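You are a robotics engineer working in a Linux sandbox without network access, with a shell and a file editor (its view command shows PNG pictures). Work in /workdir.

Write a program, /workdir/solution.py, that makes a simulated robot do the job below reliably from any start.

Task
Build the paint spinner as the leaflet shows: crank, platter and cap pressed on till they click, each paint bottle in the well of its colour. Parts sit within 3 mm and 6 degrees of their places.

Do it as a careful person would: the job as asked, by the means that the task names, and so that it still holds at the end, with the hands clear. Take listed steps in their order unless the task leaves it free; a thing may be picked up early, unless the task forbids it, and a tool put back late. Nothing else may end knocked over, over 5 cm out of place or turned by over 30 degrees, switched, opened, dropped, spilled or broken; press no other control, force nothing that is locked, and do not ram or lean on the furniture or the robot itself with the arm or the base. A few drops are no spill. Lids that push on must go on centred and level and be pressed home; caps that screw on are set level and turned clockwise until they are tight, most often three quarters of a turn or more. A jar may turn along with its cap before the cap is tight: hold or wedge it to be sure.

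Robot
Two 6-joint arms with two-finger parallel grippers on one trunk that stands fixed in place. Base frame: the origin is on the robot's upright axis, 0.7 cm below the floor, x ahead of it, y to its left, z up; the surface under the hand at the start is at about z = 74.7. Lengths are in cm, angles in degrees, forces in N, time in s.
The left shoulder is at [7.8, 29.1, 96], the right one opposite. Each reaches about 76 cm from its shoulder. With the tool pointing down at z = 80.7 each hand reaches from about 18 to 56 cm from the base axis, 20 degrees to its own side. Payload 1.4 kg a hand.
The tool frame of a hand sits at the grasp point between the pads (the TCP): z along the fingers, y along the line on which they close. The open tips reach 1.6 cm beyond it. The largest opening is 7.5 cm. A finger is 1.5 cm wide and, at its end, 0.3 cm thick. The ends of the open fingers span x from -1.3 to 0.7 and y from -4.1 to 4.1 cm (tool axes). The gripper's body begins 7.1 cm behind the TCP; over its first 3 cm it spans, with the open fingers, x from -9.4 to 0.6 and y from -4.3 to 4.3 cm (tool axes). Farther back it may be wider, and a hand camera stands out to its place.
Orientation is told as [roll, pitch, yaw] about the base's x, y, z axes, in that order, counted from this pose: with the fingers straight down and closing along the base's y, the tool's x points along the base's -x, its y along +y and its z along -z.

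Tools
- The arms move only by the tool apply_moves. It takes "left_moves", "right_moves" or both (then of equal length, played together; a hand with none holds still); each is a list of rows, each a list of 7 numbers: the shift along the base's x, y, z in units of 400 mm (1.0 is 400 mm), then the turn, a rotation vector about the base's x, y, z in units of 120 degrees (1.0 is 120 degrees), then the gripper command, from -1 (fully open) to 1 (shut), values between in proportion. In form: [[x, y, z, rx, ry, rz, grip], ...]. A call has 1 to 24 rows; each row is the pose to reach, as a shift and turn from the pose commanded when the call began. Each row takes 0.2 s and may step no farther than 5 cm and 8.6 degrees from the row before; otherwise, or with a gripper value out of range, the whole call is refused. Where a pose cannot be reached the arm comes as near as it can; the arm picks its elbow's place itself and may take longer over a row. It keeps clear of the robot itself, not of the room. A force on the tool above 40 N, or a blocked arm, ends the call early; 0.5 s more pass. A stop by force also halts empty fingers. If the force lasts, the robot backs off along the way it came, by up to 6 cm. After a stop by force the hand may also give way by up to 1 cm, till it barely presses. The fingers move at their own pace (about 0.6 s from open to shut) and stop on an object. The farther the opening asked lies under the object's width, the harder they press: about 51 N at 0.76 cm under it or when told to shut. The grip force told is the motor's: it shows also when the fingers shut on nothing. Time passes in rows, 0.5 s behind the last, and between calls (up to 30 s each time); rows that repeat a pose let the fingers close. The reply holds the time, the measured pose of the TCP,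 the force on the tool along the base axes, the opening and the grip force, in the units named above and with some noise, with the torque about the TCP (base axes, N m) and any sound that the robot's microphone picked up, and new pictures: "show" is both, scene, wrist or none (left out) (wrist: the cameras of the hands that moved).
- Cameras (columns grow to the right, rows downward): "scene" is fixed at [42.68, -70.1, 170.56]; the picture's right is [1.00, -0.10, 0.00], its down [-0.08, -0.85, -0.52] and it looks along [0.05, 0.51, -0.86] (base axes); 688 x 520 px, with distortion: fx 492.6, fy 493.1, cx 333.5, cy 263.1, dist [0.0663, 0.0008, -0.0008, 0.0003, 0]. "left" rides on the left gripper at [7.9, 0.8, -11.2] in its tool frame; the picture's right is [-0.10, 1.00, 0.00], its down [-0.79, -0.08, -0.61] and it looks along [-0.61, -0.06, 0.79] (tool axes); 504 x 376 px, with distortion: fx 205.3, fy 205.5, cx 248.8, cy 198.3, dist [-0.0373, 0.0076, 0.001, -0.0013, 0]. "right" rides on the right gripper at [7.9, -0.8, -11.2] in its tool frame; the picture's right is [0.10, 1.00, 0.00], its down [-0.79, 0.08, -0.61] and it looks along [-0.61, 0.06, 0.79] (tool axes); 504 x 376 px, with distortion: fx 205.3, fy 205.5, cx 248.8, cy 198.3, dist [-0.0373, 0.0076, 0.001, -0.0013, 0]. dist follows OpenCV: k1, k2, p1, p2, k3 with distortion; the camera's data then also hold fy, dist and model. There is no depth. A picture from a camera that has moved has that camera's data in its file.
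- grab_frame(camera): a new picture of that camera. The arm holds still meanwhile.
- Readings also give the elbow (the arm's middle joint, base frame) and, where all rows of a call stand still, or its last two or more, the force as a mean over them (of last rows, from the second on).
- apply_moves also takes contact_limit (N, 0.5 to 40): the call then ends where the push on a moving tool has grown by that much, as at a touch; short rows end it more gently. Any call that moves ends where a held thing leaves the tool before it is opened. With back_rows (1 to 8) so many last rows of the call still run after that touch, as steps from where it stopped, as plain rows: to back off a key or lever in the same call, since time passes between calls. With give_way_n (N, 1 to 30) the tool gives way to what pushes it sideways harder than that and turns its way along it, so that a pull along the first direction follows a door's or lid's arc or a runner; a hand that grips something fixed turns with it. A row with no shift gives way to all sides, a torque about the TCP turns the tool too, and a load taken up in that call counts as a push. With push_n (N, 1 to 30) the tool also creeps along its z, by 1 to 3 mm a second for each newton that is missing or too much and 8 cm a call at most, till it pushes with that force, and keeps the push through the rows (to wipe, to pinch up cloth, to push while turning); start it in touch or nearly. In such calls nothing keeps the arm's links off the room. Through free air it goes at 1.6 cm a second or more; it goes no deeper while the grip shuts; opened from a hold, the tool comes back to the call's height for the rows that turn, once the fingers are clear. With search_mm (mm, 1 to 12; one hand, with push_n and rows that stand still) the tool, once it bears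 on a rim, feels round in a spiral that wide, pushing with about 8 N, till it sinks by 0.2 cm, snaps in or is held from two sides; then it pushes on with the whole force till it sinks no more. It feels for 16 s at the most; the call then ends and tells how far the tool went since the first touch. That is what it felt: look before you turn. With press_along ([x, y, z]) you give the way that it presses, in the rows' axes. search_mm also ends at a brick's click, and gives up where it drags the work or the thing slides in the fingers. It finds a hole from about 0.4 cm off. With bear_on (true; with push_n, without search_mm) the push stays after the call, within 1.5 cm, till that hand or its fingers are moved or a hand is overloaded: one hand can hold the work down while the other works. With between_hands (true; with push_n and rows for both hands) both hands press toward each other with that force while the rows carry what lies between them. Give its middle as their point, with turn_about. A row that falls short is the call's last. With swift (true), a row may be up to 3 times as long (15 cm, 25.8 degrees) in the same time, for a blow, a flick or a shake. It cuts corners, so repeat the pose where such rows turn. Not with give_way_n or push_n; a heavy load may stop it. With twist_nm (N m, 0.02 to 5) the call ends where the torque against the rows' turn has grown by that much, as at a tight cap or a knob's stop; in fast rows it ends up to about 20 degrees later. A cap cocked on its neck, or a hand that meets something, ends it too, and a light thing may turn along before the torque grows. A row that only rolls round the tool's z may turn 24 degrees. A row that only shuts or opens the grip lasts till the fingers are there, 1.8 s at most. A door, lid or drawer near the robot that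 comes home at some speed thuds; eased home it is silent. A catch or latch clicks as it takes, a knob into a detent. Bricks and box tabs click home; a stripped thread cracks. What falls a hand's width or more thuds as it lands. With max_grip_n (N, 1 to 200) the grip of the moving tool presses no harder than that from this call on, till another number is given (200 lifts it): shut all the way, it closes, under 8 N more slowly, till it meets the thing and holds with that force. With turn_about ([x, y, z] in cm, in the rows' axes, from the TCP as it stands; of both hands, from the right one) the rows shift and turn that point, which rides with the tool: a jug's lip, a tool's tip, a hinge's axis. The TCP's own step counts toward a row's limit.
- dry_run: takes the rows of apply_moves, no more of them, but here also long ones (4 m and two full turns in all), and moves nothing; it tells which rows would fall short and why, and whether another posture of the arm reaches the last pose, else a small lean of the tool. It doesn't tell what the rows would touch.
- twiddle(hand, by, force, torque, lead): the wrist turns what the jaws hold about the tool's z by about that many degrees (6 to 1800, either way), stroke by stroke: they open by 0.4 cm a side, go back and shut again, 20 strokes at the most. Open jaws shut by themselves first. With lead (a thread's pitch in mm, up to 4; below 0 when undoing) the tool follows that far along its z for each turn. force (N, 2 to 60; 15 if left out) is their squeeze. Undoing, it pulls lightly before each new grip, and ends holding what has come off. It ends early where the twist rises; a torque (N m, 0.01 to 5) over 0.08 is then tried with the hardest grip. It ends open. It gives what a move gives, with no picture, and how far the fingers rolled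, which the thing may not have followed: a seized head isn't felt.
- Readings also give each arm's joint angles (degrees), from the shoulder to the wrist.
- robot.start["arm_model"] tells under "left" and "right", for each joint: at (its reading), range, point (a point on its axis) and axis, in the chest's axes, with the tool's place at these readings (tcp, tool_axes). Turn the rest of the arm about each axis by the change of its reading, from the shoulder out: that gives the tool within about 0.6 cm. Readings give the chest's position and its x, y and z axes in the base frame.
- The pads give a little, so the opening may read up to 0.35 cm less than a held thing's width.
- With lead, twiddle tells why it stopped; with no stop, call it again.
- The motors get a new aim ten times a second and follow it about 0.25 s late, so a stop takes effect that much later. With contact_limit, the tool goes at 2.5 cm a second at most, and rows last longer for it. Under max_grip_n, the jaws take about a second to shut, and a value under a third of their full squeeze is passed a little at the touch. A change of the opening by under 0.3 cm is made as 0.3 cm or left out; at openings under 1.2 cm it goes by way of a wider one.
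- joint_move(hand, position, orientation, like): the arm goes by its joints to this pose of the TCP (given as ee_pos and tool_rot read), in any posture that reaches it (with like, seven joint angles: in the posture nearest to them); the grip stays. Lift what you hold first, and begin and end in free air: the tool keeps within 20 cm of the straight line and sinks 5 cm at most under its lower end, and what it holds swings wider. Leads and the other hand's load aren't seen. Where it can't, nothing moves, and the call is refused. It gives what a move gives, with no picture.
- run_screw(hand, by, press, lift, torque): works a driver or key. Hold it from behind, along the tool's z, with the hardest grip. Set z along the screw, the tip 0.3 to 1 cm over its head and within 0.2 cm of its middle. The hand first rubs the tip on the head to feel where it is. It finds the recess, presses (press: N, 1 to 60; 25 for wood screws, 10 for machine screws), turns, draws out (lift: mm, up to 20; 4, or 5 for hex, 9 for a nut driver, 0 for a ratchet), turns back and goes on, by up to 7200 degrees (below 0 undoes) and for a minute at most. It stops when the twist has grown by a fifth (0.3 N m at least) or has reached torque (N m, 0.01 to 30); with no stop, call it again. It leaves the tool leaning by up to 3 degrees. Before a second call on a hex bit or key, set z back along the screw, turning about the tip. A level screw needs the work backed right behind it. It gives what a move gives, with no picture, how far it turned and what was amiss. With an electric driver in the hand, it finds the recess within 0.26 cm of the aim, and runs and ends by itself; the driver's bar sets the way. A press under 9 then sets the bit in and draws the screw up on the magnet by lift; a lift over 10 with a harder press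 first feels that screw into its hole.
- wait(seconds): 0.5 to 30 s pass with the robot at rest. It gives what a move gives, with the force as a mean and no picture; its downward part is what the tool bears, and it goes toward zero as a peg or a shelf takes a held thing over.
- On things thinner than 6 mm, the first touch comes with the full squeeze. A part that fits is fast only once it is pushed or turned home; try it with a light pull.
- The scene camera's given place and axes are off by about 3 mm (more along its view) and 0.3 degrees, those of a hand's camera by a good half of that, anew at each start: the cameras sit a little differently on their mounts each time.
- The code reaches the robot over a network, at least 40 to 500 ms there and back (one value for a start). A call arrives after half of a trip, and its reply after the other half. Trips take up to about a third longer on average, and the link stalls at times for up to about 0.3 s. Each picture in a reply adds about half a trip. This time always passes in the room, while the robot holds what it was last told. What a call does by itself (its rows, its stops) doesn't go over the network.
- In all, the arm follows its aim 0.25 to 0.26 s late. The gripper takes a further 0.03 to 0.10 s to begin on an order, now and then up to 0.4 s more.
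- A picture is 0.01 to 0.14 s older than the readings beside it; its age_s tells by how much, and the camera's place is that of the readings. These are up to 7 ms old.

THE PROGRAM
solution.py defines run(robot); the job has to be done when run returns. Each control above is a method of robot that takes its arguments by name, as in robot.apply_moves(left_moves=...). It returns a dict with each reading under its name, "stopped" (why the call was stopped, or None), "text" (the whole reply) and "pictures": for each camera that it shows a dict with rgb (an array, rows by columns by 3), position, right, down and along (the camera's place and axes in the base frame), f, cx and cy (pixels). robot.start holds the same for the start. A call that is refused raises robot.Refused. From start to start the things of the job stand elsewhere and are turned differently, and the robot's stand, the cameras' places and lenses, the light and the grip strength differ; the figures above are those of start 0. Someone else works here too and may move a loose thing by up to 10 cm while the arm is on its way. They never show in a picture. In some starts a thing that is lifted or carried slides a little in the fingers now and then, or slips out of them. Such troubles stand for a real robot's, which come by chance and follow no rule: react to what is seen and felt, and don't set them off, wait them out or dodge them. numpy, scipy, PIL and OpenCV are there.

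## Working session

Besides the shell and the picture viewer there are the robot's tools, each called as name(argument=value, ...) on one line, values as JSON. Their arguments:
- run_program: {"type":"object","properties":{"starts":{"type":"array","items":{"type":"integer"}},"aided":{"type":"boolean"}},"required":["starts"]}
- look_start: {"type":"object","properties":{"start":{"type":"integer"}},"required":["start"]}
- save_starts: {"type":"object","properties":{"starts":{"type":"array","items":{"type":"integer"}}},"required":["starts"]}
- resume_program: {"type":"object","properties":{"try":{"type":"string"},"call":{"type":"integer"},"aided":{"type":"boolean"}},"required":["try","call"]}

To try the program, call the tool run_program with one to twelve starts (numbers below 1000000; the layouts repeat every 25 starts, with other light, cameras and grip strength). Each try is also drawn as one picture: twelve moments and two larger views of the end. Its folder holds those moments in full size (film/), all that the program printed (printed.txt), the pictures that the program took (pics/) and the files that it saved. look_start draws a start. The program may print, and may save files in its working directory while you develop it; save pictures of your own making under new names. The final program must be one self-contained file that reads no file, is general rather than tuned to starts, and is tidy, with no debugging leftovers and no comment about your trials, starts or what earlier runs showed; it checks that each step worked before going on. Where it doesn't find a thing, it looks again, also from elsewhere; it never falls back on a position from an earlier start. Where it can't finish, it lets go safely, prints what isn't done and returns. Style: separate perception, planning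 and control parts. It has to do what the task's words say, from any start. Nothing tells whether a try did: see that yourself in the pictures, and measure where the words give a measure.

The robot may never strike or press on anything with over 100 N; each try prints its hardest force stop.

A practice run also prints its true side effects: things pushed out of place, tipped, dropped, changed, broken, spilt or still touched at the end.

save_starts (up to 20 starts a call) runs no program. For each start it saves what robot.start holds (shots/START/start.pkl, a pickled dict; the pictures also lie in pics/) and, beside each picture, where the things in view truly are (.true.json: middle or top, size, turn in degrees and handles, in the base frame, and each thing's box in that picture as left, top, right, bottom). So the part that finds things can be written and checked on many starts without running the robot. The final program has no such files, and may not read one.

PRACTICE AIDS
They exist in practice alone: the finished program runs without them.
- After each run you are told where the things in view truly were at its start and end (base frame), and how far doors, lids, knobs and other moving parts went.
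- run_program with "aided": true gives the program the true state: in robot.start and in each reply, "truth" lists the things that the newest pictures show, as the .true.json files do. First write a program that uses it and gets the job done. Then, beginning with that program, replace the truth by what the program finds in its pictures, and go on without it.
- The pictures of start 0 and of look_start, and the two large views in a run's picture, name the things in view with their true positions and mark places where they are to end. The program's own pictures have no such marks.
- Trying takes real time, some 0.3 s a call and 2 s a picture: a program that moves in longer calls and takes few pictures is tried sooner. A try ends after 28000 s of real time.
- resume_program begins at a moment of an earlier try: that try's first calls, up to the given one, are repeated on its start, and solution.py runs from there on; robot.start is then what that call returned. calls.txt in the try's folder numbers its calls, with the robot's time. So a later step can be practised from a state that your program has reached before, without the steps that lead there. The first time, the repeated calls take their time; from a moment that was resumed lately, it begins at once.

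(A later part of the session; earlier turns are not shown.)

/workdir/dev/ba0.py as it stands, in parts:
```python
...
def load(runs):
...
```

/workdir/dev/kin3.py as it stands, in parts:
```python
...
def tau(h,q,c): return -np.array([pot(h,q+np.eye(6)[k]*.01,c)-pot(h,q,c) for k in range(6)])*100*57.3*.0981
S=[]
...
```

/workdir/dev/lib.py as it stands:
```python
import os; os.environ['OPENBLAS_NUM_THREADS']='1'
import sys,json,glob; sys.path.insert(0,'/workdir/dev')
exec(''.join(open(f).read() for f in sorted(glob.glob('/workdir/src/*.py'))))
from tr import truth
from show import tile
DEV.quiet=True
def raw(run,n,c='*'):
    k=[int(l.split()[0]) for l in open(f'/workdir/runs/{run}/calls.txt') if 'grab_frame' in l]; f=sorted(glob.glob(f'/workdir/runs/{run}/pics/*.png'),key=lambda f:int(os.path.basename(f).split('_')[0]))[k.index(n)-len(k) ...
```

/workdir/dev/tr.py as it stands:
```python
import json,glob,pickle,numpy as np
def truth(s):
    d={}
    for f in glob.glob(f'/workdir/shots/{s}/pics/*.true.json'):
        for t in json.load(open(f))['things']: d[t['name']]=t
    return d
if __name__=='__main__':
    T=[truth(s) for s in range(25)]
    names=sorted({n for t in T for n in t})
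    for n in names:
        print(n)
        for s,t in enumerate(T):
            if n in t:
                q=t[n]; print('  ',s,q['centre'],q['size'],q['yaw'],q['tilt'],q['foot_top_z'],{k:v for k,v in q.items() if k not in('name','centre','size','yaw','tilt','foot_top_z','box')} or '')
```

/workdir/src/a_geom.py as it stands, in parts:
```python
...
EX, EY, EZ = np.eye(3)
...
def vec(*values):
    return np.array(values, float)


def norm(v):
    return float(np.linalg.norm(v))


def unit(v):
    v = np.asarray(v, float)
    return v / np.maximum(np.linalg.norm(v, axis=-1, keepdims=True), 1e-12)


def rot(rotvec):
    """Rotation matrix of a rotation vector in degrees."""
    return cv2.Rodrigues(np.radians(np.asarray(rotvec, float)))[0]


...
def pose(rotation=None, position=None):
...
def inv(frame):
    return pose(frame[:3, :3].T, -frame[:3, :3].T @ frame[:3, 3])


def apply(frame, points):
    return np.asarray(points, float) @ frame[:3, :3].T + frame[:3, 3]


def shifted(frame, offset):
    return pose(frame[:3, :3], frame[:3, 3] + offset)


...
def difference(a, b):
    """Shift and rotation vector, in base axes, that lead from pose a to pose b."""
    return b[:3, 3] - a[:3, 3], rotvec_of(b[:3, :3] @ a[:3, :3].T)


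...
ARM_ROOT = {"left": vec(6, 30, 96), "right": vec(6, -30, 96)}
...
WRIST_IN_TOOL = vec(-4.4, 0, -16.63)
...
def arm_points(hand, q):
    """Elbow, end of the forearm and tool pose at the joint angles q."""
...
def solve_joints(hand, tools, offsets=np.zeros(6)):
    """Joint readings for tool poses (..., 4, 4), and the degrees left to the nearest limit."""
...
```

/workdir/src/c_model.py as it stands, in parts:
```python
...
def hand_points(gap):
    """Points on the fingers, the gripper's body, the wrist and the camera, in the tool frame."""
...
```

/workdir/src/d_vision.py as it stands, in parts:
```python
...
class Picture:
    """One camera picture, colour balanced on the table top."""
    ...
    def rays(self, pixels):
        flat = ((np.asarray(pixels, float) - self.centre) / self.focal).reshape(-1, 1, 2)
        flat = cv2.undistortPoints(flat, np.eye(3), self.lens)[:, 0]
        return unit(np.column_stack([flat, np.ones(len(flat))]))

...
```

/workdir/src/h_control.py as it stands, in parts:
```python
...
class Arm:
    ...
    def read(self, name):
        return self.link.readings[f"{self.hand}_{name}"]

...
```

```bash
cd /workdir && cat > /tmp/t2.py <<'E'
__name__='x'
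exec(open('/workdir/dev/kin3.py').read())
import matplotlib; matplotlib.use('Agg')
E
python3 /tmp/t2.py 2>&1 | tail -1; cat > /tmp/t2.py <<'E'
__name__='x'
exec(open('/workdir/dev/kin3.py').read())
for R in (S[5],S[4]):
    t=R[0]['truth']; B=pose(rot(EZ*t['yaw']),[*t['centre'][:2],t['foot_top_z'][0]]); h=R[0]['hand']
    for r in sorted(R,key=lambda r:r['q'][2])[::2 if R is S[5] else 3]:
        T=B@inv(r['base'])@r['cam']@inv(r['mount']); d,w=difference(r['reading'],T); P=rot(-EZ*r['q'][0])
        print(r['q'].round().astype(int),P@d,'%.2f'%norm(d),P@w,solve_joints(h,T)[0]-r['q'])
    print()
E
python3 /tmp/t2.py
```

```text
ModuleNotFoundError: No module named 'matplotlib'
[50 66 20 82  6 99] [-2.22 -1.44 -0.87] 2.79 [ 0.19  5.75 -4.52] [-1.37  3.55 -6.1   7.98 -0.4  -3.14]
[ 54  67  23  76 -23  16] [-1.7  -0.4  -0.47] 1.81 [ 0.32  3.18 -3.53] [-0.63  1.13 -1.32  4.58 -0.25 -3.14]
[45 62 30 57 -6 34] [-1.73 -0.78 -1.16] 2.22 [ 1.78  4.61 -3.73] [-1.05  2.79 -4.6   6.74  0.25 -3.19]
[44 61 31 58 -1 38] [-1.75 -0.84 -1.13] 2.25 [ 1.8   5.14 -3.87] [-1.11  3.97 -7.05  8.29  0.24 -3.25]
[ 60  64  32  70 -32   8] [-1.22 -0.98 -0.46] 1.63 [ 0.17  2.5  -3.09] [-1.21  2.43 -3.84  5.08 -0.26 -2.21]
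[ 40  63  35  82  11 -56] [-0.54 -0.82 -0.19] 1.00 [-1.37  4.82 -4.17] [ -0.73   6.91 -12.99  10.28  -1.29  -3.53]
[ 53  64  37  65 -11 103] [-1.72 -1.6  -0.73] 2.46 [ 0.04  4.5  -3.88] [-1.46  3.71 -6.61  7.87 -0.51 -2.41]
[ 60  55  44  64 -11  37] [-1.69 -0.98 -0.56] 2.04 [ 0.57  4.45 -3.44] [-1.25  2.31 -3.64  6.24 -0.06 -2.29]
[48 57 45 70 -9 45] [-1.45 -0.85 -0.21] 1.70 [ 0.01  4.02 -3.59] [-1.07  2.71 -4.57  6.28 -0.32 -2.53]
[ 47  51  48  49   2 -41] [-0.76 -1.03 -0.8 ] 1.51 [ 1.    4.58 -3.65] [-1.07  3.27 -5.66  6.88 -0.44 -2.72]
[45 52 49 58 10  6] [-1.25 -0.76 -0.35] 1.51 [ 0.53  5.35 -3.33] [-0.96  3.26 -5.9   7.58 -0.31 -2.44]
[  44   48   51   69   -9 -107] [-0.44 -1.22 -0.54] 1.41 [-0.97  3.7  -3.49] [-0.79  4.24 -7.36  7.26 -1.45 -2.52]
[ 44  53  55  47  -1 -64] [-0.47 -0.92 -0.64] 1.22 [ 0.6   4.47 -3.51] [-0.86  3.94 -7.16  7.74 -0.53 -2.66]
[ 35  56  57  41  39 -48] [-0.17 -1.02 -0.5 ] 1.15 [ 0.25  7.   -3.07] [-1.05  3.94 -7.36  8.89 -0.64 -2.46]
[38 46 63 41 14 84] [-1.26 -1.08 -1.3 ] 2.11 [ 1.15  6.24 -3.18] [-1.11  3.34 -5.62  7.96 -0.   -2.41]
[ 42  40  73  40   6 -23] [-0.79 -0.71 -0.62] 1.24 [ 0.83  4.92 -3.47] [-0.91  2.52 -3.96  6.1  -0.37 -2.67]
[51 35 79 41  7 68] [-1.68 -1.41 -0.87] 2.36 [ 1.09  5.6  -3.48] [-1.83  1.78 -2.61  6.23  0.32 -1.92]
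[ 47  34  82  53 -11 -91] [-0.43 -1.5  -0.44] 1.62 [-0.7   3.7  -3.85] [-1.46  2.73 -4.05  5.47 -1.1  -2.3 ]
[55 33 86 30 -4 97] [-1.6  -1.38 -1.39] 2.53 [ 1.33  5.18 -3.15] [-1.63  1.48 -1.88  5.72  0.39 -1.93]
[48 30 90 31 16 35] [-1.51 -1.29 -0.7 ] 2.10 [ 1.19  6.13 -3.36] [-1.86  1.73 -2.68  6.55  0.32 -1.9 ]
[ 37  27  97  25  -2 -39] [-0.49 -0.7  -0.69] 1.10 [ 1.2   4.18 -3.44] [-0.99  2.25 -3.18  5.23 -0.17 -2.71]

[-16  64  24  84 -15  54] [-0.78 -0.08 -0.83] 1.14 [ 0.61  2.78 -2.  ] [ -0.32   6.19 -10.53   7.59   0.43  -1.79]
[-42  59  40  76  13  38] [-0.45  0.92 -0.52] 1.15 [ 0.95  3.51 -1.65] [ 0.64  4.94 -8.    6.    0.8  -2.42]
[-31  59  43  82  12 -89] [ 0.16  0.66 -0.17] 0.70 [-0.06  2.8  -1.64] [ 0.73  5.02 -9.06  6.32  0.19 -2.42]
[-16  57  47  67 -21  72] [-0.09  0.53 -0.66] 0.85 [ 0.89  2.41 -1.41] [ 0.35  5.07 -8.64  6.67  0.67 -1.98]
[-40  53  49  78   6 -88] [-0.21  0.85 -0.65] 1.09 [ 0.69  3.35 -1.57] [ 0.75  3.69 -5.09  4.48  0.79 -2.31]
[-17  49  54  72 -24   8] [-0.01  0.32 -0.31] 0.44 [ 0.88  1.91 -1.57] [-0.01  3.65 -5.95  4.9   0.77 -1.76]
[-31  45  63  59   7  96] [-0.32  0.79 -0.81] 1.17 [ 1.06  3.4  -1.47] [ 0.68  3.42 -4.95  4.63  0.64 -2.34]
[  1  44  76  53 -57 -98] [ 0.19 -0.16 -0.29] 0.38 [ 0.34  1.11 -0.57] [-0.27  1.92 -3.01  2.7   0.3  -0.6 ]
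[-18  31  83  42 -10 -44] [ 0.02  0.29 -0.53] 0.61 [ 1.43  2.56 -1.37] [-0.05  2.65 -3.65  3.87  0.79 -1.81]
[-13  30  90  52  -2  51] [-0.12  0.35 -0.22] 0.42 [ 0.57  2.69 -1.58] [ 0.21  2.56 -3.58  3.77  0.36 -1.85]
[-27  18 100  44 -11 -56] [-0.06  0.61 -0.59] 0.85 [ 1.46  2.48 -1.17] [ 0.36  2.35 -2.27  2.76  0.96 -1.92]
[  2  32 104  44 -49  98] [ 0.21 -0.28 -0.16] 0.39 [ 0.5   1.04 -1.36] [-0.51  1.83 -2.99  3.15  0.51 -1.26]
[-38  13 115  23   2 -46] [-0.12  0.87 -0.79] 1.19 [ 1.59  3.15 -1.2 ] [ 0.87  2.46 -2.03  2.59  0.46 -2.59]
[-20  12 119   9 -16  72] [ 0.14  0.57 -1.11] 1.26 [ 1.64  2.5  -1.1 ] [ 0.59  2.62 -2.65  3.18  0.27 -2.44]
```

```bash
cd /workdir && cat > /tmp/t3.py <<'E'
exec(open('/workdir/dev/lib.py').read())
import re
D=[]
for s in (1,2,3): D+=pickle.load(open(f'/workdir/runs/012_start{s}/rec.pkl','rb'))[1]
rows=[]
for T,r in D:
    c=apply(T,[8.5,-.8,-12]); m=re.search(r'short by ([\d.]+) cm',r['text'])
    rows.append((c[0],c,T[:3,3],m and float(m.group(1))))
for _,c,p,m in sorted(rows,key=lambda r:r[0])[:60:1]:
    if m is not None or c[0]<19: print(c,p,m)
print(sum(r[3] is not None for r in rows), [ (r[1],r[3]) for r in sorted(rows,key=lambda r:r[0])[60:] if r[3] is not None])
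st=pickle.load(open('/workdir/shots/0/start.pkl','rb')); P=Picture(st['pictures']['scene'],[])
for px in [(85,72),(200,70),(17,413),(197,204),(160,402)]:
    ray=P.told[:3,:3]@P.rays(np.array(px))[0]; print(px,[P.told[:3,3]+ray*(z-P.told[2,3])/ray[2] for z in (89.3,)])
E
python3 /tmp/t3.py
```

```text
[  7.8  -16.    84.32] [ 20.84 -12.63  78.35] 6.2
[  8.64 -24.82  93.87] [ 20.23 -27.32  85.13] 4.8
[  9.73 -15.64  91.86] [21.53 -9.93 85.15] None
[ 9.82 -6.57 86.1 ] [23.03 -3.9  80.15] 3.7
[  9.93 -35.24  86.97] [ 23.53 -39.45  83.2 ] 3.0
[10.31 -0.94 87.01] [20.93  5.25 78.9 ] 2.5
[ 10.72 -40.48  95.31] [ 21.7  -40.71  85.5 ] None
[ 11.11 -35.35  91.39] [ 24.78 -33.95  86.08] None
[ 11.41 -37.81  91.02] [ 20.05 -30.1   81.92] 1.2
[ 11.96 -32.68  89.69] [ 20.18 -33.93  77.53] None
[ 12.31 -37.89  93.86] [ 23.53 -44.2   86.7 ] None
[ 12.36 -16.14  88.48] [ 25.61 -21.22  84.56] None
[ 12.59 -39.68  86.71] [ 20.41 -51.37  82.33] 2.5
[ 12.7  -23.8   95.09] [ 22.07 -19.96  84.4 ] None
[12.71 -9.88 87.9 ] [23.1  -2.52 80.49] None
[ 12.8  -18.    83.49] [23.13 -8.11 79.98] 5.8
[ 12.97 -49.06  90.15] [ 25.82 -43.33  85.8 ] None
[ 13.07 -54.36  85.56] [ 24.88 -56.67  77.07] None
[ 13.08 -20.16  94.81] [ 24.36 -18.59  85.47] None
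[ 13.43 -21.28  85.69] [ 24.3  -30.5   81.98] 3.8
[ 13.73 -41.9   96.44] [ 20.02 -43.28  83.2 ] None
[ 13.98 -23.01  95.48] [ 22.74 -27.76  84.64] None
[14.05 -5.1  90.39] [22.75  3.79 82.51] None
[ 14.1  -38.46  84.08] [ 22.51 -28.15  77.76] 5.6
[ 14.28 -60.88  86.23] [ 27.07 -58.69  79.26] None
[ 14.34 -33.84  83.68] [ 27.5  -38.77  79.26] 6.6
[ 14.35 -47.96  87.46] [ 25.65 -56.14  82.75] None
[ 14.42 -21.93  95.96] [ 25.97 -23.82  87.02] None
[ 14.44 -21.78  87.87] [ 25.09 -27.62  79.55] None
[ 14.47 -25.85  89.82] [ 20.58 -17.33  79.48] 1.8
[ 14.59 -43.06  91.13] [ 20.13 -50.25  79.53] None
[ 14.66 -36.54  89.83] [ 27.94 -41.35  85.66] None
[ 14.75 -20.97  86.89] [ 28.54 -21.6   81.76] 0.9
[ 14.96 -57.12  95.61] [ 26.25 -54.49  86.53] None
[ 15.14 -21.72  96.52] [ 20.45 -14.7   84.71] None
[ 15.14 -14.92  85.21] [ 26.13 -23.64  80.75] 2.7
[ 15.25 -48.53  88.78] [ 26.37 -54.82  81.46] None
[ 15.25 -29.17  89.78] [ 26.4  -22.27  83.08] None
[ 15.26 -20.1   96.17] [ 22.47 -19.5   83.35] None
[ 15.41 -41.49  96.13] [ 24.64 -36.35  85.87] None
[15.62 -8.01 92.86] [28.12 -5.7  85.43] None
[ 15.64 -21.57  85.89] [ 23.74 -10.34  80.88] 2.4
[15.65 -3.7  84.77] [28.1  2.9 80.5] 4.4
[ 15.71 -56.19  85.39] [ 28.41 -53.95  78.29] None
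[ 15.93 -46.09  97.66] [ 22.94 -42.49  85.22] None
[15.97  5.93 92.88] [27.03  9.99 84.05] None
[ 16.03 -29.1   83.79] [ 27.99 -36.45  79.34] 4.6
[ 16.2  -41.85  86.87] [ 23.99 -31.24  80.26] 1.0
[16.33 -5.   87.24] [23.14  3.56 77.37] 1.3
[ 16.57 -39.72  90.88] [ 26.43 -33.24  82.07] None
[ 16.73 -13.24  91.78] [21.78 -5.78 80.13] None
[ 16.99 -22.35  96.06] [ 23.59 -16.62  84.21] None
[17.02 -6.07 88.76] [26.09  2.11 80.53] None
[ 17.07 -35.78  85.36] [ 28.07 -27.3   80.47] 1.4
[ 17.33 -32.89  82.76] [ 28.9  -24.68  78.81] 1.0
[ 17.46 -39.78  86.02] [ 30.   -44.92  80.27] 1.4
[ 17.57 -43.74  91.3 ] [ 25.77 -37.28  80.91] None
[ 17.75 -52.87  92.32] [ 27.21 -51.    81.19] None
[ 17.77 -40.56  92.61] [ 27.13 -34.29  83.13] None
[ 17.79 -21.9   90.66] [ 23.23 -17.46  77.71] None
31 [(array([17.96, -5.24, 94.  ]), 1.0), (array([ 17.97, -29.65,  87.88]), 1.9), (array([19.34, -4.24, 85.65]), 3.8), (array([ 19.78, -26.89,  87.48]), 3.0), (array([ 20.17, -30.93,  93.12]), 2.0), (array([ 21.46, -22.41,  80.44]), 3.5), (array([ 23.18, -16.01,  92.76]), 4.1), (array([ 24.33, -17.92,  86.66]), 0.5), (array([ 26.54, -12.36,  85.75]), 3.0)]
(85, 72) [array([-7.5 , 38.33, 89.3 ])]
(200, 70) [array([19.92, 37.2 , 89.3 ])]
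(17, 413) [array([ -5.25, -44.16,  89.3 ])]
(197, 204) [array([20.75, -4.51, 89.3 ])]
(160, 402) [array([ 16.72, -44.92,  89.3 ])]
```

```bash
cd /workdir && cat >> /tmp/t3.py <<'E'
print('----')
H=hand_points(7.5); Pts=np.array([apply(T,H) for T,r in D]); bad=np.array(['short' in r['text'] for T,r in D]); res=[]
for X in np.arange(16,22,.5):
  for Y in (40,41,42,43,44):
    for z0 in (70,80,81,82,83,84):
      for z1 in np.arange(84,89,.5):
        ins=np.minimum(np.minimum(X-Pts[...,0],Y-abs(Pts[...,1])),np.minimum(Pts[...,2]-z0,z1-Pts[...,2])).max(1)>0
        res.append(((ins!=bad).sum(),(bad&~ins).sum(),X,Y,z0,z1))
res=np.array(sorted(res)); print(res[:6]); print(res[res[:,1]==0][:4]); print(res[(res[:,1]==0)&(res[:,4]==70)][:4])
for px in [(85,72),(200,70),(17,413),(197,204),(160,402)]:
    ray=P.told[:3,:3]@P.rays(np.array(px))[0]; print(px,[P.told[:3,3]+ray*(z-P.told[2,3])/ray[2] for z in (85,)])
E
python3 /tmp/t3.py | sed -n '/----/,$p'
```

```text
----
[[ 5.   1.  16.5 41.  70.  85.5]
 [ 5.   1.  16.5 41.  80.  85.5]
 [ 5.   1.  16.5 41.  81.  85.5]
 [ 5.   1.  16.5 41.  82.  85.5]
 [ 5.   1.  16.5 41.  83.  85.5]
 [ 5.   1.  16.5 42.  70.  85.5]]
[[15.   0.  19.  40.  83.  85. ]
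 [16.   0.  18.5 40.  82.  85. ]
 [16.   0.  19.  41.  83.  85. ]
 [17.   0.  18.5 40.  70.  85. ]]
[[17.   0.  18.5 40.  70.  85. ]
 [18.   0.  18.5 41.  70.  85. ]
 [19.   0.  18.5 42.  70.  85. ]
 [19.   0.  18.5 43.  70.  85. ]]
(85, 72) [array([-10.15,  44.06,  85.  ])]
(200, 70) [array([18.71, 42.88, 85.  ])]
(17, 413) [array([ -7.79, -42.78,  85.  ])]
(197, 204) [array([19.59, -1.04, 85.  ])]
(160, 402) [array([ 15.35, -43.59,  85.  ])]
```

```bash
cd /workdir && cat > /tmp/t4.py <<'E'
__name__='x'
exec(open('/workdir/dev/kin3.py').read())
def model(kind,h,q,x,lam):
    T0=arm_points(h,q)[2]; d=x[:6]
    if kind=='plain': T=arm_points(h,q+d)[2]
    elif kind=='alpha':
        T=arm_points(h,q+d)[2]; T=shifted(T,-x[12]*(arm_points(h,q+d*[0,0,0,1,1,1])[2][:3,3]-T0[:3,3]))
    elif kind=='sag':
        t=tau(h,q,[-3.4,0,-8]); T=arm_points(h,q+d+t*np.r_[0,x[12:16],0])[2]
    elif kind=='gain':
        T=arm_points(h,q+d+(q-[0,45,80,45,0,0])*x[12:18]/100)[2]
    elif kind=='len':
        e,f,T=arm_points(h,q+d); T=shifted(T,unit(e-ARM_ROOT[h])*x[12]+unit(f-e)*x[13]+unit(apply(T,WRIST_IN_TOOL)-f)*x[14])
    return shifted(T@pose(None,x[9:12]),x[6:9])
for kind in ('plain','alpha','sag','gain','len'):
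  ALL=[]
  for R in S:
    t=R[0]['truth']; B=pose(rot(EZ*t['yaw']),[*t['centre'][:2],t['foot_top_z'][0]]); h=R[0]['hand']
    Ts=[B@inv(r['base'])@r['cam']@inv(r['mount']) for r in R]; W=[np.linalg.inv(np.linalg.cholesky(r['cov']+np.diag(vec(.05,.05,.05,.1,.1,.1)**2))) for r in R]
    def res(x): return np.array([np.concatenate(difference(model(kind,h,r['q'],x,0)@pose(rot(x[18:21])),T)) for r,T in zip(R,Ts)])
    o=least_squares(lambda x:np.r_[np.einsum('nij,nj->ni',W,res(x)).ravel(),x*.05],np.zeros(21),loss='soft_l1',max_nfev=6)
    E=res(o.x); ALL.append(E); print(kind,o.x[:6].round(1),o.x[6:9].round(1),o.x[9:12].round(1),o.x[12:18][o.x[12:18]!=0],o.x[18:].round(1),'%.0f'%o.cost)
  print('   ',np.sqrt((np.concatenate(ALL)**2).mean(0)))
E
python3 /tmp/t4.py | sed -E 's/ +/ /g; s/([^0-9])0\./\1./g'
```

```text
plain [-.3 .9 -.8 3.1 1. 2.5] [ 1.1 .5 -. ] [ .1 -.1 . ] [-. -. . -. -. .] [-. -.1 -2.5] 346
plain [-.5 .7 .6 1.2 -1.1 -1.1] [.5 .4 .4] [-. .2 -.1] [-. -. -. -. . -.] [-.2 .2 1.1] 246
plain [ .5 .3 .3 .4 -.4 .6] [. . .] [-.1 -.1 -. ] [-. . . . . .] [ . -. -.6] 170
plain [-.2 .1 .1 -.5 . -.9] [-.3 -.1 -.1] [-. .1 -.1] [-. . . . . .] [-.2 .1 .9] 179
plain [-.1 .6 .9 1.6 .4 -.8] [1.2 .1 .6] [-. .1 .2] [ . -. -. -. . .] [-.1 -.1 .8] 317
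plain [-1.2 1.1 1.2 1.8 -.7 -1.4] [.1 .1 .7] [-. .5 -.3] [-. -. -. . . .] [-.1 .4 1.3] 709
 [.21 .17 .12 .32 .49 .28]
alpha [1. .9 .7 1.7 .8 1.9] [ .7 -.4 .7] [-. -.1 . ] [-.28 -. . -. . . ] [-.1 -.1 -1.9] 339
alpha [-.5 .7 .6 1.2 -1.1 -1.1] [.5 .4 .4] [-. .2 -.1] [ .01 -. -. . -. -. ] [-.2 .2 1.1] 247
alpha [ .5 .3 .3 .4 -.4 .6] [. . .] [-.1 -.1 -. ] [ .01 . -. -. . -. ] [ . -. -.6] 170
alpha [-.2 .1 .1 -.5 . -.9] [-.3 -.1 -.1] [-. .1 -.1] [-.09 . -. -. -. . ] [-.2 .1 .9] 180
alpha [-.1 .6 .9 1.5 .4 -.8] [1.3 . .6] [-. . .2] [-.22 -. . -. . . ] [-.1 -.1 .8] 314
alpha [-1.2 1.1 1.3 1.8 -.7 -1.4] [.1 . .7] [-. .5 -.3] [.19 . . . . . ] [-.2 .4 1.3] 727
 [.22 .17 .12 .3 .46 .29]
sag [.3 . . .1 .1 .1] [.1 .2 .1] [-. .1 -. ] [ .02 .25 .03 -.01 . . ] [-. . -.1] 2669
sag [-.2 . . .1 -.1 -.1] [ .1 -.1 . ] [ . -. -.] [ .01 .16 .02 -. -. -. ] [. . .1] 1574
sag [ .1 . . . -. .1] [. .1 . ] [-. -. -.] [ .03 .07 .01 . -. . ] [ . . -.1] 806
sag [-.3 -.2 -.1 -.5 . -.9] [-.3 . -.1] [-. .1 -. ] [ .03 .01 .24 -.06 -. . ] [-.2 . .9] 166
sag [ .1 . . .1 .1 -.1] [.2 .2 .1] [-. .1 -. ] [ .04 .17 .01 . -. . ] [-.1 . .1] 1312
sag [-.5 . .1 .2 -.2 -.1] [ .1 -.4 .2] [ .1 . -.2] [-.12 .65 .08 . -. -. ] [. . .1] 2551
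 [.49 .28 .24 1.14 1.48 2.37]
gain [.9 .9 .8 1.7 .9 1.8] [ .7 -.4 .5] [-. -.2 -.1] [-.42 -.13 -.31 .12 .09 -.01] [-.1 -.2 -1.8] 340
gain [-.4 .7 .6 1.1 -1.1 -1.1] [.5 .4 .4] [-. .2 -.2] [-.29 -.18 -.19 .1 .05 -.05] [-.2 .2 1. ] 237
gain [ .4 .3 .3 .4 -.4 .6] [ . -. .] [-.1 -.1 -. ] [-.18 .01 -.09 .05 -.04 -.02] [ . -. -.6] 167
gain [-.2 -. . -.3 .1 -.9] [-.3 -. -.2] [-. .1 -.1] [-.26 .28 -.12 -.31 .04 -.06] [-.2 .1 .9] 168
gain [-.2 .7 .7 1. .4 -.7] [1. .2 .4] [-.1 . -. ] [-.06 -.18 -. .12 .12 . ] [-.3 .3 .7] 364
gain [-1. 1. 1.3 1.9 -.8 -1.3] [.1 .2 .7] [-.1 .5 -.4] [-.55 -.09 -.38 .25 -.03 .04] [-.1 .4 1.2] 689
 [.21 .16 .12 .32 .51 .28]
len [-.2 1.5 -.6 2.5 1.1 2.4] [ 2. -.2 .1] [ . -.1 -.5] [-.78 -.59 -.31 -. -. -. ] [ .1 -.1 -2.4] 300
len [-.7 .5 .5 .7 -.5 -.7] [.1 .1 .1] [-. .2 -.1] [-.07 .18 -.15 -. -. -. ] [.1 .3 .7] 584
len [ .5 .3 .3 .3 -.3 .6] [ . . -.] [-.1 -.1 . ] [-.04 -.02 -.02 . -. . ] [ .1 -. -.6] 200
len [-.1 -. .2 -.4 -. -1. ] [ .1 . -.4] [-. .1 -. ] [ .07 -.26 -.22 -. . . ] [-.3 . 1. ] 167
len [-.2 .5 .6 .8 .4 -.7] [.6 .4 .2] [ . .1 -. ] [ .11 .15 -.29 -. -. . ] [-.3 .3 .7] 709
len [-1. 1.3 1.3 2. -.5 -1.4] [.5 .1 .7] [-. .5 -.3] [-.12 .22 -.5 . . -. ] [-.3 .1 1.3] 549
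 [.21 .19 .2 .48 .46 .32]
```

```bash
cd /workdir && sed -i "s/np.zeros(21),loss='soft_l1',max_nfev=6/np.r_[R[0]['errors'],np.zeros(9)],loss='soft_l1',max_nfev=25/; s/o.x\[12:18\]!=0/abs(o.x[12:18])>.005/; s/('plain','alpha','sag','gain','len')/('plain','alpha','sag','len')/" /tmp/t4.py && python3 /tmp/t4.py | sed -E 's/ +/ /g; s/([^0-9])0\./\1./g'
```

```text
plain [ .5 .8 -.4 3. .9 2.1] [ .9 -. -. ] [ . -.2 -.1] [] [-.1 -.1 -2.1] 275
plain [ .3 .5 -.4 2.3 -1.3 -1.4] [ .9 -.1 -.2] [-. .2 -.2] [] [-.2 .1 1.4] 173
plain [ .2 .5 . .8 -.5 .8] [.3 .2 .2] [-. -.1 . ] [] [-. -.3 -.8] 128
plain [-.1 .3 .3 -.9 . -1. ] [-.3 -.1 .1] [-. .1 -. ] [] [-.2 . 1. ] 166
plain [ .3 .2 .1 2.6 .4 -1. ] [ 1. -.2 -.2] [-. . .] [] [-.1 -. 1. ] 274
plain [ .5 1.2 -2. 5.7 -1. -2.1] [ 1.6 -.5 -.6] [ . .5 -.6] [] [-.4 -.4 2.1] 293
 [.15 .13 .11 .18 .24 .23]
alpha [ .5 1.2 -.4 2.6 .9 4.6] [ .9 -.1 .2] [ . .1 -.1] [-.2] [-.1 -.1 .4] 270
alpha [ .3 .6 -.4 2.2 -1.3 -1.3] [ .9 -.1 -.2] [-. .2 -.2] [-.03] [-.2 .1 1.5] 173
alpha [ .2 .7 .1 .5 -.5 2.8] [.4 .2 .4] [-.1 .2 . ] [-.81] [ . -.2 1.3] 121
alpha [-.1 .8 .3 -1.3 -. 8.5] [-.2 -.1 .5] [-.1 .6 -.1] [.43] [-.2 . 10.5] 162
alpha [ .2 .7 -.1 2.2 .4 -1.2] [ 1.2 -.3 . ] [-.1 -. -.1] [-.39] [-.1 -. .7] 266
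alpha [ .5 1.3 -2. 5.7 -1. -1.9] [ 1.6 -.5 -.6] [ . .5 -.6] [-.01] [-.4 -.4 2.2] 293
 [.15 .12 .11 .18 .24 .23]
sag [ .4 -2.4 .1 4.2 1. 2.2] [ 1.1 -.1 -1.1] [-. -.2 -.1] [ .18 -.15 .99 -.27] [-.1 -.1 -2.2] 215
sag [ .4 -2.1 .9 3.1 -1.3 -1.5] [ 1.1 .1 -.9] [-. .2 . ] [ .13 -.21 .8 .56] [-.2 .1 1.4] 142
sag [ .1 -1. .8 .9 -.4 .8] [ .4 .1 -. ] [-. -.1 .2] [ .07 -.09 .54 .86] [-. -.2 -.8] 114
sag [-.1 -1.6 .8 -.5 . -1. ] [-.2 -. -.3] [-. .1 .1] [ .09 -.05 .47 .32] [-.2 . 1. ] 154
sag [ .3 -1.2 -.3 3.1 .5 -1. ] [ 1.1 -.3 -.5] [-.1 .1 .1] [ .09 .05 .8 -.14] [-.1 -.1 1. ] 229
sag [ .4 -.5 -1. 6.2 -.9 -2. ] [ 1.7 -.3 -1.1] [ . .4 -.5] [ .08 -.15 .53 .29] [-.4 -.3 2. ] 282
 [.14 .12 .1 .17 .19 .23]
len [ .4 .8 -1.9 4.3 1. 2.2] [ 1.5 -.4 -1.4] [-.1 -.2 -.2] [-.19 -.65 -.73] [-.1 -.1 -2.2] 207
len [ .4 .3 -.8 2.8 -1.4 -1.5] [ 1.4 .3 -.9] [-.1 .1 -.3] [-.15 -.46 -.35] [-.2 .1 1.4] 139
len [ .2 .3 -.1 1.2 -.5 .8] [ .4 .1 -.3] [-.1 -.1 -. ] [ .09 -.17 -.12] [-. -.3 -.8] 124
len [-.1 -.1 .2 -.4 -. -1. ] [ .1 .1 -.5] [-.1 .1 -.1] [-.01 -.34 -.17] [-.2 . 1. ] 155
len [ .3 -.2 -.6 3.6 .5 -1. ] [ 1.6 -.5 -1.3] [-.1 .1 -.1] [ .05 -.6 -.29] [-.1 -. 1. ] 228
len [ .4 1.5 -1.8 5.3 -1. -2. ] [ 2. .1 -.5] [-. .4 -.7] [-.4 -.41 -.32] [-.4 -.3 2. ] 273
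 [.13 .11 .1 .18 .22 .23]
```

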